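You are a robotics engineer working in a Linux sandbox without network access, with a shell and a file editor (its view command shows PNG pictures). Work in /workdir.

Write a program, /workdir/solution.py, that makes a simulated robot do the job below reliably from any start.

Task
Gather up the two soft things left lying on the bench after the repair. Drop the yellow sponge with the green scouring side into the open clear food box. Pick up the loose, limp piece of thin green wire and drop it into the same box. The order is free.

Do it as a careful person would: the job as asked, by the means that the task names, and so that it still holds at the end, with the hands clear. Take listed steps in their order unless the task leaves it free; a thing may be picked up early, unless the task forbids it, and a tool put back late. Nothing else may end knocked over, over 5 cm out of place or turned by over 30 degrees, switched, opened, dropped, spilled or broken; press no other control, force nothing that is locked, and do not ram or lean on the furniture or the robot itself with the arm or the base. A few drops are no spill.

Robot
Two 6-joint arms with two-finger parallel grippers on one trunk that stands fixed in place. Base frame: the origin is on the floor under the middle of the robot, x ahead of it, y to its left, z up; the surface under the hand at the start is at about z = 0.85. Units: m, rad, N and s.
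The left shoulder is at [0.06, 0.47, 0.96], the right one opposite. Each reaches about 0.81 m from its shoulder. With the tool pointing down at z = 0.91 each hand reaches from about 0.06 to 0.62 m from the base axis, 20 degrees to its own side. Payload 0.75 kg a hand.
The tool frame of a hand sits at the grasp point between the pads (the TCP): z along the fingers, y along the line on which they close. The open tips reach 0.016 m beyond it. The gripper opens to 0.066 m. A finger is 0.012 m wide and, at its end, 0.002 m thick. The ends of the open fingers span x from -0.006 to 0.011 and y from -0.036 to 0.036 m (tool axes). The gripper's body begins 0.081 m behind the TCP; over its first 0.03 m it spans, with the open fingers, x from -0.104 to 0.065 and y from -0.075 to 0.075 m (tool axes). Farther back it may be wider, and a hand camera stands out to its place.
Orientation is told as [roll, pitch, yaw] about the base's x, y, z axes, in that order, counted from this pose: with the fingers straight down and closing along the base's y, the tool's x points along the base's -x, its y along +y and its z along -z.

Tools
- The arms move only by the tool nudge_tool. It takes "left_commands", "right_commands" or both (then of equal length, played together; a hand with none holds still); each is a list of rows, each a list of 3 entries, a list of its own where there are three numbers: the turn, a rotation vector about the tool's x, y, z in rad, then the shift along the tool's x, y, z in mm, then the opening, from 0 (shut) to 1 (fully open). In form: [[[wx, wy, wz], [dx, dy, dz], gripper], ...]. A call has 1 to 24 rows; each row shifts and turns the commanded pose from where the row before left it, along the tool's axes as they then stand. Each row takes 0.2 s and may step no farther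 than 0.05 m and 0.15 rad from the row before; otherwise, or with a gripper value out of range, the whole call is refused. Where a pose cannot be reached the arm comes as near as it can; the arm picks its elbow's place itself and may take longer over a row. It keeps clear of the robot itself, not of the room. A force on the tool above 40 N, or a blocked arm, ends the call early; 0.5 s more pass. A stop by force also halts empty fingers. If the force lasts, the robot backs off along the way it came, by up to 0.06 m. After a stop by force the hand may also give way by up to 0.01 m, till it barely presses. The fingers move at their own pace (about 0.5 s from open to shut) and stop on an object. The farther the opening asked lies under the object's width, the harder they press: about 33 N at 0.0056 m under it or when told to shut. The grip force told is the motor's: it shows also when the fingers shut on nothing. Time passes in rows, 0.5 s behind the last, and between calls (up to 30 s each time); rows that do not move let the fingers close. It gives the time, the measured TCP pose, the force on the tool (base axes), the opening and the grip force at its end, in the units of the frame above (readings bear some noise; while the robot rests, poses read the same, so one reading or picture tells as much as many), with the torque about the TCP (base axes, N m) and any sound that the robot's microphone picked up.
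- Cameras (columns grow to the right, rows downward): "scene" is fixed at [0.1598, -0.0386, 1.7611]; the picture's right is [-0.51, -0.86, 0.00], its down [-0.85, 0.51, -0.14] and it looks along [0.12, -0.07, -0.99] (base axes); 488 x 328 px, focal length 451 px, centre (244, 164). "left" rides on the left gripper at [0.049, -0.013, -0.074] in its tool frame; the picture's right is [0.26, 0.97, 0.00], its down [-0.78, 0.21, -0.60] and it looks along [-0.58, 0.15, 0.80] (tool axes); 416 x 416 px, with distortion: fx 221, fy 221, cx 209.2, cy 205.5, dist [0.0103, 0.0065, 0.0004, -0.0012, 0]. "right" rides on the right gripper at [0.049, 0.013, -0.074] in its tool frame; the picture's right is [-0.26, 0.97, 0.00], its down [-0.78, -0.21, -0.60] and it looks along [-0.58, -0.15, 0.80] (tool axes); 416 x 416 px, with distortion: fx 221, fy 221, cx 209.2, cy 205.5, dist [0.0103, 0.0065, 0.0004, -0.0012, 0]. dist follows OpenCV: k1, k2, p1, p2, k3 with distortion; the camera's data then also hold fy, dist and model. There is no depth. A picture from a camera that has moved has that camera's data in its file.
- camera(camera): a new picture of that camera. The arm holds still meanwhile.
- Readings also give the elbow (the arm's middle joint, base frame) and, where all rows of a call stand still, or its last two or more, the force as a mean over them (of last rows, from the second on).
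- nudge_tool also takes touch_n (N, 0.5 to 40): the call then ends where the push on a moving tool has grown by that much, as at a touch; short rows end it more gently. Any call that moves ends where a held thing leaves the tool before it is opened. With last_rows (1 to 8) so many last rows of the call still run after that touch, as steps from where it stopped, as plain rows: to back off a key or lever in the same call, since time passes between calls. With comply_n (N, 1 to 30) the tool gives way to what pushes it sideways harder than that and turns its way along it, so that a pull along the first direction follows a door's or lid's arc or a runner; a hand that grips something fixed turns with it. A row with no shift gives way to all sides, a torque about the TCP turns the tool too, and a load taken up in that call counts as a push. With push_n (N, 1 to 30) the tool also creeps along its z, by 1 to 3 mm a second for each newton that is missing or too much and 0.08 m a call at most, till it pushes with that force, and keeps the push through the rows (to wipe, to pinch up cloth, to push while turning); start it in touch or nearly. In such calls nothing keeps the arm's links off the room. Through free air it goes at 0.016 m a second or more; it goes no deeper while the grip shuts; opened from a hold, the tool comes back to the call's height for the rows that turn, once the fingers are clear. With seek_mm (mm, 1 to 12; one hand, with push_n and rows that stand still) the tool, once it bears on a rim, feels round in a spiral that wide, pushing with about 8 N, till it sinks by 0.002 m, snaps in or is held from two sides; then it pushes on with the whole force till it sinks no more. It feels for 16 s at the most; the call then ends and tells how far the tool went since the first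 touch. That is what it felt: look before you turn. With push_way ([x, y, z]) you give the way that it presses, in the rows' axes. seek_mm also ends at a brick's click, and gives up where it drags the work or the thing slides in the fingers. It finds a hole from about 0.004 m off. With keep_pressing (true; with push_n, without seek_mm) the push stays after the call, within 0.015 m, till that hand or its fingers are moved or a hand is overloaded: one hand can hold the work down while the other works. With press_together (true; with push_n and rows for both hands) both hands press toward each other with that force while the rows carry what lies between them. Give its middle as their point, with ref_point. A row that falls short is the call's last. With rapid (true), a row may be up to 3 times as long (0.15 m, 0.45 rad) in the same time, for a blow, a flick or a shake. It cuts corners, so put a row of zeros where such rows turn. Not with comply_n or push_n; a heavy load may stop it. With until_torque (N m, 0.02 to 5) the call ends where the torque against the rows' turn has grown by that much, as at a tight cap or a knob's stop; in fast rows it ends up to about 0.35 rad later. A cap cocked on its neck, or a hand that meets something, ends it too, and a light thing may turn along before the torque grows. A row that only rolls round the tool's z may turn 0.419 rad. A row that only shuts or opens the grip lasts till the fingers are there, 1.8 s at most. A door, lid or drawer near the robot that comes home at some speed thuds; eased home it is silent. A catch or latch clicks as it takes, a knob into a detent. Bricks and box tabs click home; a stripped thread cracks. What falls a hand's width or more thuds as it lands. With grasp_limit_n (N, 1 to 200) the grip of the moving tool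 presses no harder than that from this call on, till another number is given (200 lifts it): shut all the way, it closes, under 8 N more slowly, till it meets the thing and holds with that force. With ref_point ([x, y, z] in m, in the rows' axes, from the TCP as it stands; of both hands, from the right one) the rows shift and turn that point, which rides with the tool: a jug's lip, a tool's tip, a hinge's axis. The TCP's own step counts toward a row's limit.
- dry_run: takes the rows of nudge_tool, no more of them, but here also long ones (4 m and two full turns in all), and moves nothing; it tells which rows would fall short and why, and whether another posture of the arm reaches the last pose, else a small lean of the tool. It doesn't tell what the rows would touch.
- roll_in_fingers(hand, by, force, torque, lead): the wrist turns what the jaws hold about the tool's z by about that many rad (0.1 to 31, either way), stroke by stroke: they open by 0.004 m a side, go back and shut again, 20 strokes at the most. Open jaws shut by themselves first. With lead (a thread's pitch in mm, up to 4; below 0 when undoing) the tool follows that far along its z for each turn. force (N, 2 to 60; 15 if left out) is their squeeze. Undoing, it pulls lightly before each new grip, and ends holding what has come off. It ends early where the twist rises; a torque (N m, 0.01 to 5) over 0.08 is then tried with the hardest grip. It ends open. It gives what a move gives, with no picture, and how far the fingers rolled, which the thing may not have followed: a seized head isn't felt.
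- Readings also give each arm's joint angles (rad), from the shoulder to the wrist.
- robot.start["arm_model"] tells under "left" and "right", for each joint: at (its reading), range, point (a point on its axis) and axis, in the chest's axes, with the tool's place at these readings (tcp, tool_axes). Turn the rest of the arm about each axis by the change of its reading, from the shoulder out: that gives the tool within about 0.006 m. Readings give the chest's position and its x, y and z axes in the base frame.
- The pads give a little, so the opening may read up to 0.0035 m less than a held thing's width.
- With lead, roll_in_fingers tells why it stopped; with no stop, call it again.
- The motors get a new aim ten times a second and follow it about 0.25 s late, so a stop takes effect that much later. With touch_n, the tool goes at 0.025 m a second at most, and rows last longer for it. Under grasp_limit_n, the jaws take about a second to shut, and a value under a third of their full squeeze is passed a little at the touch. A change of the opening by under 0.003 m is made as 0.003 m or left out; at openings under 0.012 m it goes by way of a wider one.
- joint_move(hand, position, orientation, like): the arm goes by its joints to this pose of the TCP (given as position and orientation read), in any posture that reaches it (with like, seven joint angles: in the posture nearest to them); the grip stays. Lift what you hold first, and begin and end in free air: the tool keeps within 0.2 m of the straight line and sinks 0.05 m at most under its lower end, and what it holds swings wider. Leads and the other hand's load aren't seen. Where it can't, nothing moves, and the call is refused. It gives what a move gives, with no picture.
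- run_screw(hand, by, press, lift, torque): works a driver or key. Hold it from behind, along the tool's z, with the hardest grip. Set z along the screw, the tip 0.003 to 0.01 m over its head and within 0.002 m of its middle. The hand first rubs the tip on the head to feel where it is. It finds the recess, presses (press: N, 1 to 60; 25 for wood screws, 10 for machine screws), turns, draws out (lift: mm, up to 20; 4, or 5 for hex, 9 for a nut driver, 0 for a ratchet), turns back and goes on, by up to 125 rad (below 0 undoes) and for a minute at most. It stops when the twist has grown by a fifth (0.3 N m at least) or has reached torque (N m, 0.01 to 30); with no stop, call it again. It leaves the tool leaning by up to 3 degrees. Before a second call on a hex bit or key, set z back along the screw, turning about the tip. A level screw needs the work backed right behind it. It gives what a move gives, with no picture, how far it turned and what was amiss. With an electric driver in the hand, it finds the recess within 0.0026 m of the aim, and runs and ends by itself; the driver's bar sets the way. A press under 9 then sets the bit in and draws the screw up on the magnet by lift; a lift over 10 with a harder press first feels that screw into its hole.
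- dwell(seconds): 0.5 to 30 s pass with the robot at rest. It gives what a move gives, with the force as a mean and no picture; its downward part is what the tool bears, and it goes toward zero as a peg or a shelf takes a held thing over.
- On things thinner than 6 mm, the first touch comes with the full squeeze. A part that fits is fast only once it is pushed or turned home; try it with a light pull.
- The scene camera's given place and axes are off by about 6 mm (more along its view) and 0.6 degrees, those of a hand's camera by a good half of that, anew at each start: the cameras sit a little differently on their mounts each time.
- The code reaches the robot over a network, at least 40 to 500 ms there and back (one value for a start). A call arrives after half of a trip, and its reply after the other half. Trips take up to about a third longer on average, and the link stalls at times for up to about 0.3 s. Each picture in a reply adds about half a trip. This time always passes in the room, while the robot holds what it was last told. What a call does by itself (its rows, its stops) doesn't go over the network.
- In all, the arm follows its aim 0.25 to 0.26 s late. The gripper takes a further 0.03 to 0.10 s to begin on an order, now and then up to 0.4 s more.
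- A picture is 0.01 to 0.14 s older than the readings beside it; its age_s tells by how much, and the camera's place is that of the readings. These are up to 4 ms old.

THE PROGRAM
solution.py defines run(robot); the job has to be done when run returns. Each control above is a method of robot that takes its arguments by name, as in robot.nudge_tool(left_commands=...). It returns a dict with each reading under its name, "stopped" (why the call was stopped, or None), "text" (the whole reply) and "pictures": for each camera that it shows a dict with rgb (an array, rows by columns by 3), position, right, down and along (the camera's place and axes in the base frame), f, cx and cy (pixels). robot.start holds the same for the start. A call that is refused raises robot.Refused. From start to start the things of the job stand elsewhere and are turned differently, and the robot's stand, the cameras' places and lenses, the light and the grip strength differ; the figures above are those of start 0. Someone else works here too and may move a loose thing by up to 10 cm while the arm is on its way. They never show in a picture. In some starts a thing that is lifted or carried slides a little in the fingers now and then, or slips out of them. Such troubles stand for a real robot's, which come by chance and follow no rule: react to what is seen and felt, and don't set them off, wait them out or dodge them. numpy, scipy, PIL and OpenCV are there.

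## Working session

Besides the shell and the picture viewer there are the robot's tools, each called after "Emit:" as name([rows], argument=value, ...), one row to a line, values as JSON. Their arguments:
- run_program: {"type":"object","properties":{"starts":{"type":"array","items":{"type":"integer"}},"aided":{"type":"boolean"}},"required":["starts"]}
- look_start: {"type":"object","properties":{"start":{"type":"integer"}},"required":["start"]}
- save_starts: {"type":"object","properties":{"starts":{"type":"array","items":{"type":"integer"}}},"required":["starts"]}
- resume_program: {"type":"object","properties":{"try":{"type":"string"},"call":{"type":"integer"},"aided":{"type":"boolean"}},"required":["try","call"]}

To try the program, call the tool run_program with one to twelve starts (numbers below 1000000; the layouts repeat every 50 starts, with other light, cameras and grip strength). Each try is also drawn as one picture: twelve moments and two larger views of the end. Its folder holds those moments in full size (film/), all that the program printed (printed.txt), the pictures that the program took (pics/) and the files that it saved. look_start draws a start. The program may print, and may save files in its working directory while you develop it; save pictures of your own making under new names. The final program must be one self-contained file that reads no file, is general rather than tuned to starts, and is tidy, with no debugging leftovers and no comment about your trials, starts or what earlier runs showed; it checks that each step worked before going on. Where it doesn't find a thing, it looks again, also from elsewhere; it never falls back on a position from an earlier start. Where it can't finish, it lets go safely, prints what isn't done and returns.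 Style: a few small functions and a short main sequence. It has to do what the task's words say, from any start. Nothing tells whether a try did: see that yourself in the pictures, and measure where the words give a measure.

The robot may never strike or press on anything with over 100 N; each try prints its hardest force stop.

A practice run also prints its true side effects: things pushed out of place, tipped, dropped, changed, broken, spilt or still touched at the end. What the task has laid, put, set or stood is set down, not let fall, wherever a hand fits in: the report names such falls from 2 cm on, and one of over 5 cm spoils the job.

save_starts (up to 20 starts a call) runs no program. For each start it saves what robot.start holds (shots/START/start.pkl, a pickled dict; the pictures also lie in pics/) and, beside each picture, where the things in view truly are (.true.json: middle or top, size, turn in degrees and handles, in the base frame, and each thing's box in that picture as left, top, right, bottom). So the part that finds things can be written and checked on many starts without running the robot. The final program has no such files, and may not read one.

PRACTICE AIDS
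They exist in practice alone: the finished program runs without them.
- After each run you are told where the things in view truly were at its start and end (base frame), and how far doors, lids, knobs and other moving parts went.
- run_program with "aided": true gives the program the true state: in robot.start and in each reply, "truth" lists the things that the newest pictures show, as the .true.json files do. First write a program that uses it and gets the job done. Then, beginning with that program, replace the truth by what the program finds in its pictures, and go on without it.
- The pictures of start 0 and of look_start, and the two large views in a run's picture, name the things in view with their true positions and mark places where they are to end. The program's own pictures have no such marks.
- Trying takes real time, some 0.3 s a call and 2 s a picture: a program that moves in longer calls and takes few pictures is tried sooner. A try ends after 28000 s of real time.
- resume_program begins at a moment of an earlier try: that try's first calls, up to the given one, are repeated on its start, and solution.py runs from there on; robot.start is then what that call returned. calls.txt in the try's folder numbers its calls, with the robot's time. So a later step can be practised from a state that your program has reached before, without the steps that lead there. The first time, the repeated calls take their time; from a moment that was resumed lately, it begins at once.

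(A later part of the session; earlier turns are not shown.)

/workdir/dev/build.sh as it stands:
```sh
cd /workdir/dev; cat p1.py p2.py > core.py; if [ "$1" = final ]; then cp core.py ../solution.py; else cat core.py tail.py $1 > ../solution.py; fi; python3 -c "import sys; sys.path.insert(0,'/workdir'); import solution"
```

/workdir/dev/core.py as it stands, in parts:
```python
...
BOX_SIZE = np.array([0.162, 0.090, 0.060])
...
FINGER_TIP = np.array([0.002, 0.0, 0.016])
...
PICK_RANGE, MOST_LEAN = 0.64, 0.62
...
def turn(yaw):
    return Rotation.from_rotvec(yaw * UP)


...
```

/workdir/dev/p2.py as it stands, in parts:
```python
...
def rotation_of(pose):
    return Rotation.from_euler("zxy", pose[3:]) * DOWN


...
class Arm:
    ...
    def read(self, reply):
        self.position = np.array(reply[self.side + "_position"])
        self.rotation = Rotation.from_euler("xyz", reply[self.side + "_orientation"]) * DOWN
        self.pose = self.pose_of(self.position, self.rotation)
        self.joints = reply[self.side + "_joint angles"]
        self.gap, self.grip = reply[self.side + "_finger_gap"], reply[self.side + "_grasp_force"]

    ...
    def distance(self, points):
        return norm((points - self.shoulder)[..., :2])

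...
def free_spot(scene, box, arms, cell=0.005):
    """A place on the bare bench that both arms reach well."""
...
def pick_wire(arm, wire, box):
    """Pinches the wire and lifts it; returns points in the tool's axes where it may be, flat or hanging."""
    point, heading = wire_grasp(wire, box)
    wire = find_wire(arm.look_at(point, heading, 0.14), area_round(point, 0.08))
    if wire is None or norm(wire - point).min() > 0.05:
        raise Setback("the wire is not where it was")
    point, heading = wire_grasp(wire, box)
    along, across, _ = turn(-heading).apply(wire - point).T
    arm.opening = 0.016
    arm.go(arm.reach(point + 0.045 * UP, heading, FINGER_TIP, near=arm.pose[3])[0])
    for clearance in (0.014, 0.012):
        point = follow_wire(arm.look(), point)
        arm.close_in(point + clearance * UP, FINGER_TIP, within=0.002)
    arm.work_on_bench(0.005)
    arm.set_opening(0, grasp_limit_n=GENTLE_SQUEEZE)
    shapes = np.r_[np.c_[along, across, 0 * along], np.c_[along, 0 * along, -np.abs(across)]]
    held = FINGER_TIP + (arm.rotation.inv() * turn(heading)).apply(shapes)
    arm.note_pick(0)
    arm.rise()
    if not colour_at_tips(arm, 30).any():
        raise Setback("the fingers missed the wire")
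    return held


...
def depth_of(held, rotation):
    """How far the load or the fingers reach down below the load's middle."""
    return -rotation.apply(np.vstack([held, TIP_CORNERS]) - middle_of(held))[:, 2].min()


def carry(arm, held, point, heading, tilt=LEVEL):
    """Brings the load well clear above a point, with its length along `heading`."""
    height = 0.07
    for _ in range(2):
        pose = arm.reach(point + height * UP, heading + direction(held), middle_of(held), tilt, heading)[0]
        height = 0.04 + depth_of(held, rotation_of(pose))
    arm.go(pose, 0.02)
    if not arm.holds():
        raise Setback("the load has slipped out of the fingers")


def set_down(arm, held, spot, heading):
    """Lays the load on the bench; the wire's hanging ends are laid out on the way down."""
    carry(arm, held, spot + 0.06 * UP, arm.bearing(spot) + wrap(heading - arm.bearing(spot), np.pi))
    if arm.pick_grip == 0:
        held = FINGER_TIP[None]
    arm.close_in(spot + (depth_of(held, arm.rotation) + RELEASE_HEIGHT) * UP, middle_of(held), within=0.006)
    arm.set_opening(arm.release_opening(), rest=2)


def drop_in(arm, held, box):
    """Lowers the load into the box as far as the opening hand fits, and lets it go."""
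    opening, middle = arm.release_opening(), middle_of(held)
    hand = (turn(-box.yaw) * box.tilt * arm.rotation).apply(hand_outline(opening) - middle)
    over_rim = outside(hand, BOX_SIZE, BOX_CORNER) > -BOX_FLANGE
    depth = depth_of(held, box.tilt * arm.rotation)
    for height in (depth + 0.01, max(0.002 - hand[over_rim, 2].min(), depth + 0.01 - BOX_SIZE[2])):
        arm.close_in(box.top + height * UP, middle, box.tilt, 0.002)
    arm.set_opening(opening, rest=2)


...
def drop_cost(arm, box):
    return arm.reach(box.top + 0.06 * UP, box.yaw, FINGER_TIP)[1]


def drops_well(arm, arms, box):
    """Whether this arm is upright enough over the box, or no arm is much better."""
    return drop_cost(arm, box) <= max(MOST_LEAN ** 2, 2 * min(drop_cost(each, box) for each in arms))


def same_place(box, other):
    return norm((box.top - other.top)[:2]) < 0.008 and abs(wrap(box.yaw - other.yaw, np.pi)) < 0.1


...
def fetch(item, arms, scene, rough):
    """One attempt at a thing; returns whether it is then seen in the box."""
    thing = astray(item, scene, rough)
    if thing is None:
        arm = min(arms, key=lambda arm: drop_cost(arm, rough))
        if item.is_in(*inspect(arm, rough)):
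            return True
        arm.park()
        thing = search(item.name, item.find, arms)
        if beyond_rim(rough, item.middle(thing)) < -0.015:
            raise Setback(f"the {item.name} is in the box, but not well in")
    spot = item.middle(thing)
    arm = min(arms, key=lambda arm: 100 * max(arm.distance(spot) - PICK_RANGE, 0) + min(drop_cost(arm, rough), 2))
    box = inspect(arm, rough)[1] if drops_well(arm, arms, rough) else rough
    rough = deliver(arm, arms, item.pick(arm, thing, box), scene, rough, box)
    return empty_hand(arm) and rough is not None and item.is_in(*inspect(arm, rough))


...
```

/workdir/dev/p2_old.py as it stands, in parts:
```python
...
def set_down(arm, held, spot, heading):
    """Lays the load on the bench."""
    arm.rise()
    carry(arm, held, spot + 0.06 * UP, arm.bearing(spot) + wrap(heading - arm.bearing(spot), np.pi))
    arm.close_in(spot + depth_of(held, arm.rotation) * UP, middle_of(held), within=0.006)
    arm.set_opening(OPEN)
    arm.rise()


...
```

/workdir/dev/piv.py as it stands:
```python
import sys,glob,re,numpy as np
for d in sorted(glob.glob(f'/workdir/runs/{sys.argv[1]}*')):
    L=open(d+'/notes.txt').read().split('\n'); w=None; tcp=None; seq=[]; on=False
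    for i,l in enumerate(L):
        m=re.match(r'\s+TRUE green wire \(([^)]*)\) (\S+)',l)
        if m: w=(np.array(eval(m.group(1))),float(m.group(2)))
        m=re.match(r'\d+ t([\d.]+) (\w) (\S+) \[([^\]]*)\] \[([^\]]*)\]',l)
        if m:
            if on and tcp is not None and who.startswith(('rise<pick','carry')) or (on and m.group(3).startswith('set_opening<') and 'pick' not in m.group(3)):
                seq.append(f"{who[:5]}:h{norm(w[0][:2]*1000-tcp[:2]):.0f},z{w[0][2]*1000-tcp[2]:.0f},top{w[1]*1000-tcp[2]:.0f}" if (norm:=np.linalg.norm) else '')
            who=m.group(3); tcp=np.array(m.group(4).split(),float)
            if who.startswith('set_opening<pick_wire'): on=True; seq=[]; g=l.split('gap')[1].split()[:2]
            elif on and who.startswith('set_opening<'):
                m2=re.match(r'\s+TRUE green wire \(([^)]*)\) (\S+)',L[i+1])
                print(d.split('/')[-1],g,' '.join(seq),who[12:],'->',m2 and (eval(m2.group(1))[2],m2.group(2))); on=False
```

```bash
cd /workdir/dev; python3 - <<'E'
s=open('p2.py').read()
def rep(a,b):
    global s
    assert s.count(a)==1,a
    s=s.replace(a,b)
rep('''    """Lays the load on the bench; the wire's hanging ends are laid out on the way down."""''','''    """Lays the load on the bench."""''')
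rep('''    if arm.pick_grip == 0:
        held = FINGER_TIP[None]
''','')
rep('''returns points in the tool's axes where it may be, flat or hanging."""''','''returns its points in the tool's axes."""''')
rep('''    along, across, _ = turn(-heading).apply(wire - point).T
''','''    shape = wire - point
''')
rep('''    shapes = np.r_[np.c_[along, across, 0 * along], np.c_[along, 0 * along, -np.abs(across)]]
    held = FINGER_TIP + (arm.rotation.inv() * turn(heading)).apply(shapes)
''','''    held = FINGER_TIP + arm.rotation.inv().apply(shape)
''')
rep('''        height = 0.04 + depth_of(held, rotation_of(pose))
''','''        height = max(height, 0.04 + depth_of(held, rotation_of(pose)))
''')
rep('''    depth = depth_of(held, box.tilt * arm.rotation)
    for height in (depth + 0.01, max(0.002 - hand[over_rim, 2].min(), depth + 0.01 - BOX_SIZE[2])):
''','''    lowest = max(0.002 - hand[over_rim, 2].min(), 0.025 - BOX_SIZE[2])
    for height in (depth_of(held, box.tilt * arm.rotation) + 0.015, lowest):
''')
rep('''    spot = item.middle(thing)
    arm = min(arms, key=lambda arm: 100 * max(arm.distance(spot) - PICK_RANGE, 0) + min(drop_cost(arm, rough), 2))
''','''    arm = choose_arm(arms, item.middle(thing), scene, rough)
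''')
rep('''def same_place(box, other):''','''def choose_arm(arms, place, scene, box):
    """The arm to pick up what lies at `place`. A thing is handed on only if that brings it nearer."""
    first, second = sorted(arms, key=lambda arm: 100 * max(arm.distance(place) - PICK_RANGE, 0)
                           + min(drop_cost(arm, box), 2))
    if drops_well(first, arms, box) or second.distance(place) > second.distance(free_spot(scene, box, arms)) + 0.03:
        return first
    return second


def same_place(box, other):''')
open('p2.py','w').write(s)
E
sed -n '/^def pick_wire/,/^def empty_hand/p' p2.py
```

```text
def pick_wire(arm, wire, box):
    """Pinches the wire and lifts it; returns its points in the tool's axes."""
    point, heading = wire_grasp(wire, box)
    wire = find_wire(arm.look_at(point, heading, 0.14), area_round(point, 0.08))
    if wire is None or norm(wire - point).min() > 0.05:
        raise Setback("the wire is not where it was")
    point, heading = wire_grasp(wire, box)
    shape = wire - point
    arm.opening = 0.016
    arm.go(arm.reach(point + 0.045 * UP, heading, FINGER_TIP, near=arm.pose[3])[0])
    for clearance in (0.014, 0.012):
        point = follow_wire(arm.look(), point)
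        arm.close_in(point + clearance * UP, FINGER_TIP, within=0.002)
    arm.work_on_bench(0.005)
    arm.set_opening(0, grasp_limit_n=GENTLE_SQUEEZE)
    held = FINGER_TIP + arm.rotation.inv().apply(shape)
    arm.note_pick(0)
    arm.rise()
    if not colour_at_tips(arm, 30).any():
        raise Setback("the fingers missed the wire")
    return held


# ---------------------------------------------------------------- letting go

def hand_outline(opening):
    """Points on the fingers' flanks, the camera and the gripper's body, in the tool's axes."""
    back = np.linspace(0, 0.097, 25)
    flanks = [np.c_[x + widening * back, side * (opening / 2 + 0.003 + 0.4 * back), 0.016 - back]
              for side in (-1, 1) for x, widening in ((0.011, 0.2), (-0.006, -0.2))]
    body = [[x, y, -0.081] for x in (-0.104, 0, 0.065) for y in (-0.075, 0, 0.075)]
    return np.vstack(flanks + [body, [0.07, 0, -0.06]])


def depth_of(held, rotation):
    """How far the load or the fingers reach down below the load's middle."""
    return -rotation.apply(np.vstack([held, TIP_CORNERS]) - middle_of(held))[:, 2].min()


def carry(arm, held, point, heading, tilt=LEVEL):
    """Brings the load well clear above a point, with its length along `heading`."""
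    height = 0.07
    for _ in range(2):
        pose = arm.reach(point + height * UP, heading + direction(held), middle_of(held), tilt, heading)[0]
        height = max(height, 0.04 + depth_of(held, rotation_of(pose)))
    arm.go(pose, 0.02)
    if not arm.holds():
        raise Setback("the load has slipped out of the fingers")


def set_down(arm, held, spot, heading):
    """Lays the load on the bench."""
    carry(arm, held, spot + 0.06 * UP, arm.bearing(spot) + wrap(heading - arm.bearing(spot), np.pi))
    arm.close_in(spot + (depth_of(held, arm.rotation) + RELEASE_HEIGHT) * UP, middle_of(held), within=0.006)
    arm.set_opening(arm.release_opening(), rest=2)


def drop_in(arm, held, box):
    """Lowers the load into the box as far as the opening hand fits, and lets it go."""
    opening, middle = arm.release_opening(), middle_of(held)
    hand = (turn(-box.yaw) * box.tilt * arm.rotation).apply(hand_outline(opening) - middle)
    over_rim = outside(hand, BOX_SIZE, BOX_CORNER) > -BOX_FLANGE
    lowest = max(0.002 - hand[over_rim, 2].min(), 0.025 - BOX_SIZE[2])
    for height in (depth_of(held, box.tilt * arm.rotation) + 0.015, lowest):
        arm.close_in(box.top + height * UP, middle, box.tilt, 0.002)
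    arm.set_opening(opening, rest=2)


def empty_hand(arm):
```

```bash
cd /workdir/dev; sed -i 's/box.tilt \* arm.rotation) + 0.015, lowest/box.tilt * arm.rotation) + 0.01, lowest/' p2.py; sh build.sh
```

```text
(no output)
```

Emit:
run_program(starts=[83,84,116,109,104,106,125,130,117,112,119,123], aided=true)

```text
start 83: the program ran to its end; ended at 118 s after 76 calls; force stops 0; side effects: none; picture: runs/040_start83/film.png
truly, at the start (base frame, m): sponge middle [0.435, -0.463, 0.866]; food box middle [0.358, -0.047, 0.88], turned 62.0 degrees; green wire middle [0.513, -0.268, 0.851]
truly, at the end (base frame, m): sponge middle [0.362, -0.039, 0.871]; food box middle [0.358, -0.047, 0.88], turned 62.0 degrees; throttle slider middle [0.587, -0.642, 0.892], slid to -0.0 (shut 0.0, open 0.04); transmitter power switch middle [0.595, -0.688, 0.892], slid to 0.0 (shut 0.0, open 0.012); spare shock absorber middle [0.605, 0.587, 0.856], turned -78.0 degrees
truly, parts that move: front left wheel turns from 0 (shut) to 360 (open) degrees: -0 at the start, -0 to -0 on the way, -0 at the end; suspension arm turns from 0 (shut) to 7 (open) degrees: -0 at the start, -0 to -0 on the way, -0 at the end; pickup wheel turns from 0 (shut) to 360 (open) degrees: -0 at the start, -0 to -0 on the way, -0 at the end; steering knuckle turns from 0 (shut) to 16 (open) degrees: 0 at the start, 0 to 0 on the way, 0 at the end; front right wheel turns from 0 (shut) to 360 (open) degrees: 0 at the start, 0 to 0 on the way, 0 at the end; servo lead turns from 0 (shut) to 50 (open) degrees: -0 at the start, -0 to -0 on the way, -0 at the end; suspension arm turns from 0 (shut) to 7 (open) degrees: -0 at the start, -0 to -0 on the way, -0 at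 the end; motor fan turns from 0 (shut) to 360 (open) degrees: -0 at the start, -0 to -0 on the way, -0 at the end

start 84: the program ran to its end; ended at 86 s after 68 calls; force stops 0; side effects: none; picture: runs/040_start84/film.png
truly, at the start (base frame, m): sponge middle [0.381, -0.312, 0.866]; food box middle [0.517, -0.023, 0.88], turned -122.0 degrees; green wire middle [0.563, -0.168, 0.851]
truly, at the end (base frame, m): sponge middle [0.522, -0.015, 0.871]; food box middle [0.517, -0.023, 0.88], turned -122.0 degrees; throttle slider middle [0.637, -0.542, 0.892], slid to -0.0 (shut 0.0, open 0.04)
truly, parts that move: front left wheel turns from 0 (shut) to 360 (open) degrees: -0 at the start, -0 to -0 on the way, -0 at the end; suspension arm turns from 0 (shut) to 7 (open) degrees: -0 at the start, -0 to -0 on the way, -0 at the end; servo lead turns from 0 (shut) to 50 (open) degrees: -0 at the start, -0 to -0 on the way, 0 at the end; steering knuckle turns from 0 (shut) to 16 (open) degrees: 0 at the start, 0 to 0 on the way, 0 at the end; front right wheel turns from 0 (shut) to 360 (open) degrees: 0 at the start, 0 to 0 on the way, 0 at the end; pickup wheel turns from 0 (shut) to 360 (open) degrees: -0 at the start, -0 to -0 on the way, -0 at the end; motor fan turns from 0 (shut) to 360 (open) degrees: -0 at the start, -0 to -0 on the way, -0 at the end; pickup wheel turns from 0 (shut) to 360 (open) degrees: -0 at the start, -0 to -0 on the way, -0 at the end

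start 116: the program ran to its end; ended at 113 s after 85 calls; force stops 0; side effects: none; picture: runs/040_start116/film.png
truly, at the start (base frame, m): sponge middle [0.562, -0.335, 0.866]; food box middle [0.518, 0.024, 0.88], turned -172.0 degrees; green wire middle [0.563, -0.218, 0.851]
truly, at the end (base frame, m): sponge middle [0.54, 0.03, 0.896]; food box middle [0.518, 0.025, 0.88], turned -171.0 degrees; green wire middle [0.529, 0.018, 0.855]
truly, parts that move: front left wheel turns from 0 (shut) to 360 (open) degrees: -0 at the start, -0 to -0 on the way, -0 at the end; suspension arm turns from 0 (shut) to 7 (open) degrees: -0 at the start, -0 to -0 on the way, -0 at the end; suspension arm turns from 0 (shut) to 7 (open) degrees: -0 at the start, -0 to -0 on the way, -0 at the end; pickup wheel turns from 0 (shut) to 360 (open) degrees: -0 at the start, -0 to -0 on the way, -0 at the end; steering knuckle turns from 0 (shut) to 16 (open) degrees: 0 at the start, 0 to 0 on the way, 0 at the end; front right wheel turns from 0 (shut) to 360 (open) degrees: 0 at the start, 0 to 0 on the way, 0 at the end; servo lead turns from 0 (shut) to 50 (open) degrees: -0 at the start, -0 to -0 on the way, -0 at the end; pickup wheel turns from 0 (shut) to 360 (open) degrees: -0 at the start, -0 to -0 on the way, -0 at the end

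start 109: the program ran to its end; ended at 269 s after 204 calls; force stops 0; side effects: none; picture: runs/040_start109/film.png
truly, at the start (base frame, m): sponge middle [0.421, -0.337, 0.866]; food box middle [0.381, 0.115, 0.88], turned -81.0 degrees; green wire middle [0.563, -0.118, 0.851]
truly, at the end (base frame, m): sponge middle [0.38, 0.121, 0.873]; food box middle [0.381, 0.115, 0.88], turned -81.0 degrees
truly, parts that move: front left wheel turns from 0 (shut) to 360 (open) degrees: -0 at the start, -0 to -0 on the way, -0 at the end; servo lead turns from 0 (shut) to 50 (open) degrees: -0 at the start, -0 to -0 on the way, -0 at the end; suspension arm turns from 0 (shut) to 7 (open) degrees: -0 at the start, -0 to -0 on the way, -0 at the end; motor fan turns from 0 (shut) to 360 (open) degrees: -0 at the start, -0 to -0 on the way, -0 at the end; throttle slider slides from 0 (shut) to 40 (open) mm: -0 at the start, -0 to -0 on the way, -0 at the end; rear left wheel turns from 0 (shut) to 360 (open) degrees: -0 at the start, -0 to -0 on the way, -0 at the end; front right wheel turns from 0 (shut) to 360 (open) degrees: 0 at the start, 0 to 0 on the way, 0 at the end; suspension arm turns from 0 (shut) to 7 (open) degrees: -0 at the start, -0 to -0 on the way, -0 at the end

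start 104: the program ran to its end; ended at 175 s after 127 calls; force stops 0; side effects: none; picture: runs/040_start104/film.png
truly, at the start (base frame, m): sponge middle [0.326, -0.251, 0.866]; food box middle [0.46, 0.059, 0.88], turned 150.0 degrees; green wire middle [0.513, -0.068, 0.851]
truly, at the end (base frame, m): sponge middle [0.468, 0.055, 0.872]; food box middle [0.46, 0.059, 0.88], turned 150.0 degrees; transmitter power switch middle [0.595, -0.488, 0.892], slid to 0.0 (shut 0.0, open 0.012); throttle slider middle [0.587, -0.442, 0.892], slid to -0.0 (shut 0.0, open 0.04); steering wheel middle [0.607, -0.55, 0.894], turned to 45.0 degrees (shut 0.0, open 90.0); marker cone middle [0.605, -0.655, 0.871], turned -90.0 degrees
truly, parts that move: steering wheel turns from 0 (shut) to 90 (open) degrees: 45 at the start, 45 to 45 on the way, 45 at the end; front left wheel turns from 0 (shut) to 360 (open) degrees: -0 at the start, -0 to -0 on the way, -0 at the end; servo lead turns from 0 (shut) to 50 (open) degrees: -0 at the start, -0 to -0 on the way, -0 at the end; servo lead turns from 0 (shut) to 50 (open) degrees: 0 at the start, 0 to 0 on the way, 0 at the end; suspension arm turns from 0 (shut) to 7 (open) degrees: -0 at the start, -0 to -0 on the way, -0 at the end; suspension arm turns from 0 (shut) to 7 (open) degrees: -0 at the start, -0 to -0 on the way, -0 at the end; rear left wheel turns from 0 (shut) to 360 (open) degrees: -0 at the start, -0 to -0 on the way, -0 at the end; motor fan turns from 0 (shut) to 360 (open) degrees: -0 at the start, -0 to -0 on the way, -0 at the end

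start 106: the program ran to its end; ended at 112 s after 72 calls; force stops 0; side effects: none; picture: runs/040_start106/film.png
truly, at the start (base frame, m): sponge middle [0.486, -0.276, 0.866]; food box middle [0.427, 0.036, 0.88], turned -153.0 degrees; green wire middle [0.563, -0.168, 0.851]
truly, at the end (base frame, m): sponge middle [0.436, 0.04, 0.871]; food box middle [0.427, 0.036, 0.88], turned -152.0 degrees; throttle slider middle [0.637, -0.542, 0.892], slid to -0.0 (shut 0.0, open 0.04)
truly, parts that move: front left wheel turns from 0 (shut) to 360 (open) degrees: -0 at the start, -0 to -0 on the way, -0 at the end; suspension arm turns from 0 (shut) to 7 (open) degrees: -0 at the start, -0 to -0 on the way, -0 at the end; servo lead turns from 0 (shut) to 50 (open) degrees: -0 at the start, -0 to -0 on the way, -0 at the end; steering knuckle turns from 0 (shut) to 16 (open) degrees: 0 at the start, 0 to 0 on the way, 0 at the end; suspension arm turns from 0 (shut) to 7 (open) degrees: -0 at the start, -0 to -0 on the way, -0 at the end; rear left wheel turns from 0 (shut) to 360 (open) degrees: -0 at the start, -0 to -0 on the way, -0 at the end; front right wheel turns from 0 (shut) to 360 (open) degrees: 0 at the start, 0 to 0 on the way, 0 at the end; battery strap turns from 180 (shut) to 0 (open) degrees: -0 at the start, -0 to -0 on the way, -0 at the end

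start 125: the program ran to its end; ended at 108 s after 70 calls; force stops 0; side effects: none; picture: runs/040_start125/film.png
truly, at the start (base frame, m): sponge middle [0.392, -0.321, 0.866]; food box middle [0.514, 0.012, 0.88], turned -179.0 degrees; green wire middle [0.563, -0.168, 0.851]
truly, at the end (base frame, m): sponge middle [0.524, 0.011, 0.871]; food box middle [0.514, 0.012, 0.88], turned -179.0 degrees
truly, parts that move: front left wheel turns from 0 (shut) to 360 (open) degrees: -0 at the start, -0 to -0 on the way, -0 at the end; suspension arm turns from 0 (shut) to 7 (open) degrees: -0 at the start, -0 to -0 on the way, -0 at the end; suspension arm turns from 0 (shut) to 7 (open) degrees: -0 at the start, -0 to -0 on the way, -0 at the end; servo lead turns from 0 (shut) to 50 (open) degrees: -0 at the start, -0 to -0 on the way, -0 at the end; steering knuckle turns from 0 (shut) to 16 (open) degrees: 0 at the start, 0 to 0 on the way, 0 at the end; front right wheel turns from 0 (shut) to 360 (open) degrees: 0 at the start, 0 to 0 on the way, 0 at the end; pickup wheel turns from 0 (shut) to 360 (open) degrees: -0 at the start, -0 to -0 on the way, -0 at the end; pickup wheel turns from 0 (shut) to 360 (open) degrees: -0 at the start, -0 to -0 on the way, -0 at the end

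start 130: the program ran to its end; ended at 92 s after 69 calls; force stops 0; side effects: none; picture: runs/040_start130/film.png
truly, at the start (base frame, m): sponge middle [0.48, -0.333, 0.866]; food box middle [0.485, -0.004, 0.88], turned 11.0 degrees; green wire middle [0.563, -0.118, 0.851]
truly, at the end (base frame, m): sponge middle [0.495, -0.003, 0.872]; food box middle [0.485, -0.004, 0.88], turned 11.0 degrees
truly, parts that move: front left wheel turns from 0 (shut) to 360 (open) degrees: -0 at the start, -0 to -0 on the way, -0 at the end; suspension arm turns from 0 (shut) to 7 (open) degrees: -0 at the start, -0 to -0 on the way, -0 at the end; servo lead turns from 0 (shut) to 50 (open) degrees: -0 at the start, -0 to -0 on the way, -0 at the end; servo lead turns from 0 (shut) to 50 (open) degrees: 0 at the start, 0 to 0 on the way, 0 at the end; suspension arm turns from 0 (shut) to 7 (open) degrees: -0 at the start, -0 to -0 on the way, -0 at the end; steering knuckle turns from 0 (shut) to 16 (open) degrees: 0 at the start, 0 to 0 on the way, 0 at the end; front right wheel turns from 0 (shut) to 360 (open) degrees: 0 at the start, 0 to 0 on the way, 0 at the end; pickup wheel turns from 0 (shut) to 360 (open) degrees: -0 at the start, -0 to -0 on the way, -0 at the end

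start 117: the program ran to its end; ended at 172 s after 131 calls; force stops 0; side effects: none; picture: runs/040_start117/film.png
truly, at the start (base frame, m): sponge middle [0.332, -0.184, 0.866]; food box middle [0.391, 0.098, 0.88], turned -14.0 degrees; green wire middle [0.513, -0.118, 0.851]
truly, at the end (base frame, m): sponge middle [0.385, 0.099, 0.872]; food box middle [0.391, 0.098, 0.88], turned -14.0 degrees; green wire middle [0.374, 0.083, 0.855]; throttle slider middle [0.587, -0.492, 0.892], slid to -0.0 (shut 0.0, open 0.04); transmitter power switch middle [0.595, -0.538, 0.892], slid to 0.0 (shut 0.0, open 0.012); steering wheel middle [0.607, -0.6, 0.894], turned to 45.0 degrees (shut 0.0, open 90.0)
truly, parts that move: throttle slider slides from 0 (shut) to 40 (open) mm: -0 at the start, -0 to -0 on the way, -0 at the end; transmitter power switch slides from 0 (shut) to 12 (open) mm: 0 at the start, 0 to 0 on the way, 0 at the end; steering wheel turns from 0 (shut) to 90 (open) degrees: 45 at the start, 45 to 45 on the way, 45 at the end; front left wheel turns from 0 (shut) to 360 (open) degrees: -0 at the start, -0 to -0 on the way, -0 at the end; servo lead turns from 0 (shut) to 50 (open) degrees: -0 at the start, -0 to -0 on the way, -0 at the end; servo lead turns from 0 (shut) to 50 (open) degrees: 0 at the start, 0 to 0 on the way, 0 at the end; suspension arm turns from 0 (shut) to 7 (open) degrees: -0 at the start, -0 to -0 on the way, -0 at the end; motor fan turns from 0 (shut) to 360 (open) degrees: -0 at the start, -0 to -0 on the way, -0 at the end

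start 112: the program ran to its end; ended at 82 s after 71 calls; force stops 0; side effects: none; picture: runs/040_start112/film.png
truly, at the start (base frame, m): sponge middle [0.448, -0.282, 0.866]; food box middle [0.351, -0.019, 0.88], turned -124.0 degrees; green wire middle [0.463, -0.168, 0.851]; front left wheel middle [0.637, -0.102, 0.88], turned to -0.0 degrees (shut 0.0, open 360.0)
truly, at the end (base frame, m): sponge middle [0.352, -0.021, 0.871]; food box middle [0.351, -0.02, 0.88], turned -124.0 degrees; throttle slider middle [0.537, -0.542, 0.892], slid to -0.0 (shut 0.0, open 0.04); transmitter power switch middle [0.545, -0.588, 0.892], slid to 0.0 (shut 0.0, open 0.012); steering wheel middle [0.557, -0.65, 0.894], turned to 45.0 degrees (shut 0.0, open 90.0); radio transmitter middle [0.596, -0.6, 0.893], turned -90.0 degrees; marker cone middle [0.555, -0.755, 0.871], turned -90.0 degrees
truly, parts that move: front left wheel turns from 0 (shut) to 360 (open) degrees: -0 at the start, -0 to -0 on the way, -0 at the end; throttle slider slides from 0 (shut) to 40 (open) mm: -0 at the start, -0 to -0 on the way, -0 at the end; transmitter power switch slides from 0 (shut) to 12 (open) mm: 0 at the start, 0 to 0 on the way, 0 at the end; steering wheel turns from 0 (shut) to 90 (open) degrees: 45 at the start, 45 to 45 on the way, 45 at the end; suspension arm turns from 0 (shut) to 7 (open) degrees: -0 at the start, -0 to -0 on the way, -0 at the end; servo lead turns from 0 (shut) to 50 (open) degrees: -0 at the start, -0 to -0 on the way, -0 at the end; servo lead turns from 0 (shut) to 50 (open) degrees: 0 at the start, 0 to 0 on the way, 0 at the end; steering knuckle turns from 0 (shut) to 16 (open) degrees: 0 at the start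, 0 to 0 on the way, 0 at the end

start 119: the program ran to its end; ended at 184 s after 128 calls; force stops 0; side effects: none; picture: runs/040_start119/film.png
truly, at the start (base frame, m): sponge middle [0.43, -0.369, 0.866]; food box middle [0.432, 0.081, 0.88], turned -24.0 degrees; green wire middle [0.513, -0.168, 0.851]
truly, at the end (base frame, m): sponge middle [0.427, 0.082, 0.872]; food box middle [0.432, 0.081, 0.88], turned -24.0 degrees; green wire middle [0.417, 0.073, 0.855]; throttle slider middle [0.587, -0.542, 0.892], slid to -0.0 (shut 0.0, open 0.04); transmitter power switch middle [0.595, -0.588, 0.892], slid to 0.0 (shut 0.0, open 0.012); steering wheel middle [0.607, -0.65, 0.894], turned to 45.0 degrees (shut 0.0, open 90.0)
truly, parts that move: front left wheel turns from 0 (shut) to 360 (open) degrees: -0 at the start, -0 to -0 on the way, -0 at the end; steering knuckle turns from 0 (shut) to 16 (open) degrees: 0 at the start, 0 to 0 on the way, 0 at the end; servo lead turns from 0 (shut) to 50 (open) degrees: -0 at the start, -0 to -0 on the way, -0 at the end; suspension arm turns from 0 (shut) to 7 (open) degrees: -0 at the start, -0 to -0 on the way, -0 at the end; motor fan turns from 0 (shut) to 360 (open) degrees: -0 at the start, -0 to -0 on the way, -0 at the end; rear left wheel turns from 0 (shut) to 360 (open) degrees: -0 at the start, -0 to -0 on the way, -0 at the end; front right wheel turns from 0 (shut) to 360 (open) degrees: 0 at the start, 0 to 0 on the way, 0 at the end; suspension arm turns from 0 (shut) to 7 (open) degrees: -0 at the start, -0 to -0 on the way, -0 at the end

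start 123: the program ran to its end; ended at 94 s after 70 calls; force stops 0; side effects: none; picture: runs/040_start123/film.png
truly, at the start (base frame, m): sponge middle [0.392, -0.338, 0.866]; food box middle [0.464, -0.025, 0.88], turned -167.0 degrees; green wire middle [0.563, -0.168, 0.851]
truly, at the end (base frame, m): sponge middle [0.468, -0.024, 0.872]; food box middle [0.464, -0.025, 0.88], turned -167.0 degrees; throttle slider middle [0.637, -0.542, 0.892], slid to -0.0 (shut 0.0, open 0.04)
truly, parts that move: front left wheel turns from 0 (shut) to 360 (open) degrees: -0 at the start, -0 to -0 on the way, -0 at the end; suspension arm turns from 0 (shut) to 7 (open) degrees: -0 at the start, -0 to -0 on the way, -0 at the end; servo lead turns from 0 (shut) to 50 (open) degrees: -0 at the start, -0 to -0 on the way, -0 at the end; steering knuckle turns from 0 (shut) to 16 (open) degrees: 0 at the start, 0 to 0 on the way, 0 at the end; front right wheel turns from 0 (shut) to 360 (open) degrees: 0 at the start, 0 to 0 on the way, 0 at the end; pickup wheel turns from 0 (shut) to 360 (open) degrees: -0 at the start, -0 to -0 on the way, -0 at the end; servo lead turns from 0 (shut) to 50 (open) degrees: -0 at the start, -0 to -0 on the way, -0 at the end; servo lead turns from 0 (shut) to 50 (open) degrees: 0 at the start, 0 to 0 on the way, 0 at the end
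```

```bash
cd /workdir/dev; python3 summ.py 040; python3 piv.py 040; sed -n '/PIC.*look_at<pick_sponge/,$p' ../runs/040_start116/notes.txt | cut -c1-190
```

```text
040_start83 t=117.5 g[9, 19, 5] s[9, 0, 21] | g Win e g g g Sin
040_start84 t=86.1 g[-1, -22, 5] s[-9, 0, 21] | g Win e g Sin
040_start104 t=174.9 g[-13, 15, 5] s[-9, -1, 22] | [7.9] relay [370. -35. 850.] [27.6] relay [370. -35. 850.] g Win [88.0] relay [370. -35. 850.] e [110.9] relay [370. -35. 850.] e g Sin
040_start106 t=111.4 g[-6, -23, 5] s[-10, 1, 21] | g Win e g Sin
040_start109 t=269.0 g[-2, 7, 6] s[-6, 0, 23] | [7.5] relay [390. -50. 850.] [25.1] relay [390. -50. 850.] back back [48.4] strip back [63.0] strip back [77.8] strip back [93.3] strip [105.4] relay [390. -50. 850.] [123.4] relay [390. -50. 850.] g Win [179.0] relay [390. -50. 850.] e [197.0] relay [390. -50. 850.] e g Sin
040_start112 t=82.1 g[-2, -20, 5] s[0, 1, 21] | g Win e g Sin
040_start116 t=113.1 g[-10, 9, 5] s[-23, -1, 46] | g Win e g Sin
040_start117 t=171.8 g[-13, -19, 5] s[-6, 0, 22] | [7.7] relay [355. -25. 850.] [27.3] relay [355. -25. 850.] g Win [86.3] relay [355. -25. 850.] e [105.9] relay [355. -25. 850.] e g g g Sin
040_start119 t=183.7 g[-10, -13, 5] s[-5, -1, 22] | [8.1] relay [370. -30. 850.] [27.8] relay [370. -30. 850.] g Win [90.1] relay [370. -30. 850.] e [111.2] relay [370. -30. 850.] e g g g Sin
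040_start123 t=93.3 g[-3, -17, 5] s[-4, 0, 22] | g Win e g Sin
040_start125 t=107.3 g[3, -22, 5] s[-10, 1, 21] | g Win e g Sin
040_start130 t=92.0 g[-3, 16, 5] s[10, -1, 22] | g Win e g Sin
040_start104 ['0.001', '14.3'] rise<:h8,z-28,top-12 carry:h19,z-22,top-14 close:h19,z-22,top-14 set_down -> (0.851, '0.851')
040_start104 ['0.0006', '17.5'] rise<:h12,z-22,top-17 carry:h8,z-23,top-16 close:h8,z-24,top-16 drop_in -> (0.856, '0.857')
040_start106 ['0.0009', '18.9'] rise<:h6,z-20,top-14 carry:h3,z-21,top0 close:h4,z-21,top0 drop_in -> None
040_start109 ['0.0005', '16.0'] rise<:h6,z-28,top-18 carry:h17,z-25,top-13 close:h17,z-26,top-14 set_down -> (0.878, '0.889')
040_start109 ['0.0', '23.2'] rise<:h13,z-22,top-13 carry:h22,z-15,top-5 close:h23,z-15,top-5 set_down -> (0.853, '0.86')
040_start109 ['0.0005', '16.8'] rise<:h6,z-18,top-8 carry:h6,z-16,top1 close:h6,z-16,top-0 drop_in -> (0.857, '0.864')
040_start112 ['0.001', '16.1'] rise<:h10,z-19,top-13 carry:h8,z-22,top-12 close:h9,z-23,top-12 drop_in -> (0.855, '0.855')
040_start116 ['0.0009', '25.7'] rise<:h9,z-25,top-9 carry:h9,z-24,top20 close:h11,z-24,top20 drop_in -> (0.855, '0.855')
040_start117 ['0.0011', '14.8'] rise<:h9,z-26,top-8 carry:h18,z-23,top-15 close:h18,z-21,top-16 set_down -> (0.851, '0.851')
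040_start117 ['0.0011', '15.2'] rise<:h12,z-26,top-20 carry:h13,z-24,top-11 close:h12,z-24,top-11 drop_in -> (0.856, '0.859')
040_start119 ['0.0007', '18.1'] rise<:h8,z-23,top-12 carry:h12,z-23,top-17 close:h14,z-21,top-18 set_down -> (0.851, '0.851')
040_start119 ['0.0', '16.4'] rise<:h8,z-21,top-16 carry:h2,z-23,top-6 close:h3,z-24,top-8 drop_in -> (0.856, '0.858')
040_start123 ['0.0012', '16.8'] rise<:h3,z-23,top-13 carry:h6,z-26,top-10 close:h6,z-25,top-9 drop_in -> (0.855, '0.855')
040_start125 ['0.0011', '16.7'] rise<:h5,z-24,top-15 carry:h15,z-19,top4 close:h15,z-20,top3 drop_in -> (0.855, '0.856')
040_start130 ['0.0', '14.2'] rise<:h4,z-30,top-21 carry:h14,z-26,top-18 close:h13,z-29,top-20 drop_in -> (0.855, '0.856')
040_start83 ['0.0014', '10.2'] rise<:h7,z-22,top-15 carry:h5,z-26,top-18 close:h5,z-26,top-17 drop_in -> (0.855, '0.855')
040_start84 ['0.0011', '16.0'] rise<:h6,z-21,top-14 carry:h11,z-19,top-10 close:h12,z-19,top-9 drop_in -> (0.856, '0.857')
41 PIC 11 right look_at<pick_sponge
     find_sponge top[ 562 -330  881] yaw85.6 tilt[-2.6 -0.4] h32 s0.95
42 t62.2 r straddle<pick_sponge [ 566.1 -331.   943.7] [ 7 -2 86] Fz -5.4 gap 0.0657 0.0  
43 PIC 12 right straddle<pick_sponge
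     find_sponge top[ 562 -334  881] yaw85.4 tilt[-4.1  0.3] h32 s0.94
44 t63.3 r straddle<pick_sponge [ 566.2 -329.4  920.7] [ 8 -3 86] Fz 1.6 gap 0.0657 0.1  
45 t64.2 r straddle<pick_sponge [ 566.8 -332.2  918.7] [ 6 -4 86] Fz 1.5 gap 0.0657 0.1  
46 PIC 13 right straddle<pick_sponge
     find_sponge top[ 562 -334  882] yaw85.2 tilt[-4.2  0.1] h32 s0.93
47 t65.4 r close_in<straddle [ 565.8 -334.8  904.7] [ 6 -4 85] Fz 0.8 gap 0.0657 0.1  
48 t66.2 r close_in<straddle [ 567.1 -333.3  904.6] [ 5 -5 85] Fz 1.3 gap 0.0657 0.0  
49 t67.0 r close_in<straddle [ 567.5 -333.   901.3] [ 5 -4 85] Fz 2.4 gap 0.0657 0.0  
50 t67.8 r close_in<straddle [ 567.5 -333.1  899.3] [ 5 -5 85] Fz 2.5 gap 0.0657 0.0  
51 t68.6 r close_in<straddle [ 562.1 -331.   899.5] [ 7 -5 85] Fz 1.0 gap 0.0657 0.5  
      TRUE sponge (0.561, -0.335, 0.866) 0.882
52 t69.4 r close_in<straddle [ 561.3 -331.6  898.8] [ 7 -5 85] Fz 1.1 gap 0.0657 0.3  
      TRUE sponge (0.56, -0.335, 0.866) 0.882
53 t70.2 r close_in<straddle [ 558.9 -332.9  894.4] [ 7 -5 85] Fz 0.7 gap 0.0657 0.1  
      TRUE sponge (0.557, -0.336, 0.866) 0.882
54 t71.0 r close_in<straddle [ 560.6 -332.5  893.4] [ 7 -5 85] Fz 3.6 gap 0.0657 0.2  
      TRUE sponge (0.558, -0.336, 0.866) 0.882
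55 t71.8 r close_in<straddle [ 560.2 -332.7  890. ] [ 7 -5 85] Fz 3.7 gap 0.0657 0.2  
56 PIC 14 right edge_caught<pick_sponge
     find_sponge top[ 558 -336  882] yaw86.9 tilt[-4.2  0.2] h32 s0.90
57 t72.8 r close_in<pick_sponge [ 559.4 -332.5  883.1] [ 7 -5 85] Fz 3.8 gap 0.066 0.4  
58 t73.6 r close_in<pick_sponge [ 559.2 -330.8  882.9] [ 7 -5 85] Fz 3.1 gap 0.066 0.0  
      TRUE sponge (0.557, -0.335, 0.866) 0.882
59 t74.4 r close_in<pick_sponge [ 559.7 -330.6  879.9] [ 6 -5 85] Fz 6.9 gap 0.0657 0.3  
      TRUE sponge (0.558, -0.335, 0.866) 0.882
60 t75.2 r close_in<pick_sponge [ 558.4 -330.8  876.9] [ 7 -5 85] Fz 5.5 gap 0.0657 0.1  
      TRUE sponge (0.557, -0.335, 0.866) 0.882
61 t76.4 r set_opening<pick_sponge [ 558.3 -330.8  876.4] [ 7 -5 85] Fz 2.4 gap 0.0438 6.2  
      TRUE sponge (0.557, -0.335, 0.866) 0.883
62 t78.6 r rise<pick_sponge [ 558.3 -332.3  966.1] [ 3  1 86] Fz -8.3 gap 0.0435 6.0  
      TRUE sponge (0.558, -0.337, 0.956) 0.978
63 t84.1 r carry<deliver [515.9  19.8 995.3] [ 17 -37   8] Fz -5.4 gap 0.0435 6.1  
      TRUE sponge (0.519, 0.026, 0.984) 1.025
64 PIC 15 scene look_from_above<deliver
     refine_box top[520  18 911] yaw8.4 tilt[0. 0.] h60 s0.35
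65 t85.3 r close_in<drop_in [518.1  21.5 983.8] [ 17 -37   7] Fz 5.6 gap 0.0435 6.0  
      TRUE sponge (0.521, 0.028, 0.972) 1.014
66 t86.1 r close_in<drop_in [517.9  21.1 976.8] [ 17 -37   7] Fz 5.4 gap 0.0435 5.8  
      TRUE sponge (0.52, 0.028, 0.965) 1.007
67 t87.3 r close_in<drop_in [517.8  20.9 953.4] [ 17 -38   7] Fz 5.2 gap 0.0435 5.7  
      TRUE sponge (0.52, 0.028, 0.942) 0.984
68 t88.3 r close_in<drop_in [516.4  21.5 940.7] [ 17 -38   7] Fz 4.7 gap 0.0435 6.0  
      TRUE sponge (0.518, 0.029, 0.929) 0.971
69 t89.1 r close_in<drop_in [516.4  22.1 938.3] [ 18 -38   7] Fz 5.9 gap 0.0435 5.7  
      TRUE sponge (0.518, 0.03, 0.927) 0.968
70 t91.0 r set_opening<drop_in [516.4  22.1 938.1] [ 18 -38   7] Fz 2.3 gap 0.0657 0.1  
      TRUE sponge (0.523, 0.031, 0.903) 0.953
      TRUE food box (0.518, 0.025, 0.88) -171.0 0
      TRUE green wire (0.53, 0.018, 0.855) 0.855
71 t92.1 r rise<empty_hand [517.4  21.3 971.8] [ 16 -37   8] Fz -6.3 gap 0.0654 0.1  
      TRUE sponge (0.54, 0.03, 0.896) 0.937
      TRUE green wire (0.529, 0.018, 0.855) 0.855
72 PIC 16 right colour_at_tips<load_clings
     colour_at_tips [ True False]
73 t93.8 r load_clings<empty_hand [ 561.4   23.3 1015.6] [ 12 -56  12] Fz -2.7 gap 0.0654 0.0  
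74 PIC 17 right colour_at_tips<load_clings
     colour_at_tips [False False]
75 t95.3 r load_clings<empty_hand [518.6  22.  973.1] [ 17 -37   8] Fz -3.7 gap 0.0654 0.1  
76 t97.0 r look_at<inspect [467.6 -16.3 971.2] [ 13 -16   9] Fz -7.4 gap 0.0654 0.0  
77 PIC 18 right look_at<inspect
     find_box top[516  30 908] yaw6.7 tilt[-1.3  0.2] h60 s0.48
     sponge_is_in False
78 t101.4 r park<clear_away [ 240.8 -559.2 1094.4] [ 1  1 17] Fz -8.5 gap 0.0654 0.0  
79 t102.2 r park<clear_away [ 240.  -560.3 1094.7] [ 1  1 17] Fz 0.1 gap 0.0654 0.0  
80 PIC 19 scene look_from_above
     find_box top[522  20 909] yaw8.4 tilt[0. 0.] h60 s0.78
     find_wire None
     find_sponge top[546  34 881] yaw21.6 tilt[-0. -0.] h32 s0.90
81 t108.1 l look_at<inspect [ 473.7   49.5 1003.4] [-16 -10   8] Fz -8.6 gap 0.066 0.1  
82 PIC 20 left look_at<inspect
     find_box top[517  26 911] yaw6.4 tilt[ 1.  -0.4] h60 s0.64
     sponge_is_in True
83 t112.3 l park<clear_away [ 241.4  557.6 1091.5] [ -1   1 -17] Fz -8.2 gap 0.066 0.1  
84 t113.1 l park<clear_away [ 240.7  559.1 1092.7] [ -1   1 -17] Fz -8.3 gap 0.066 0.0  
85 PIC 21 scene look_from_above
     find_box top[521  20 909] yaw8.3 tilt[0. 0.] h60 s0.77
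     find_wire None
     find_sponge top[546  34 881] yaw21.5 tilt[-0. -0.] h32 s0.90
```

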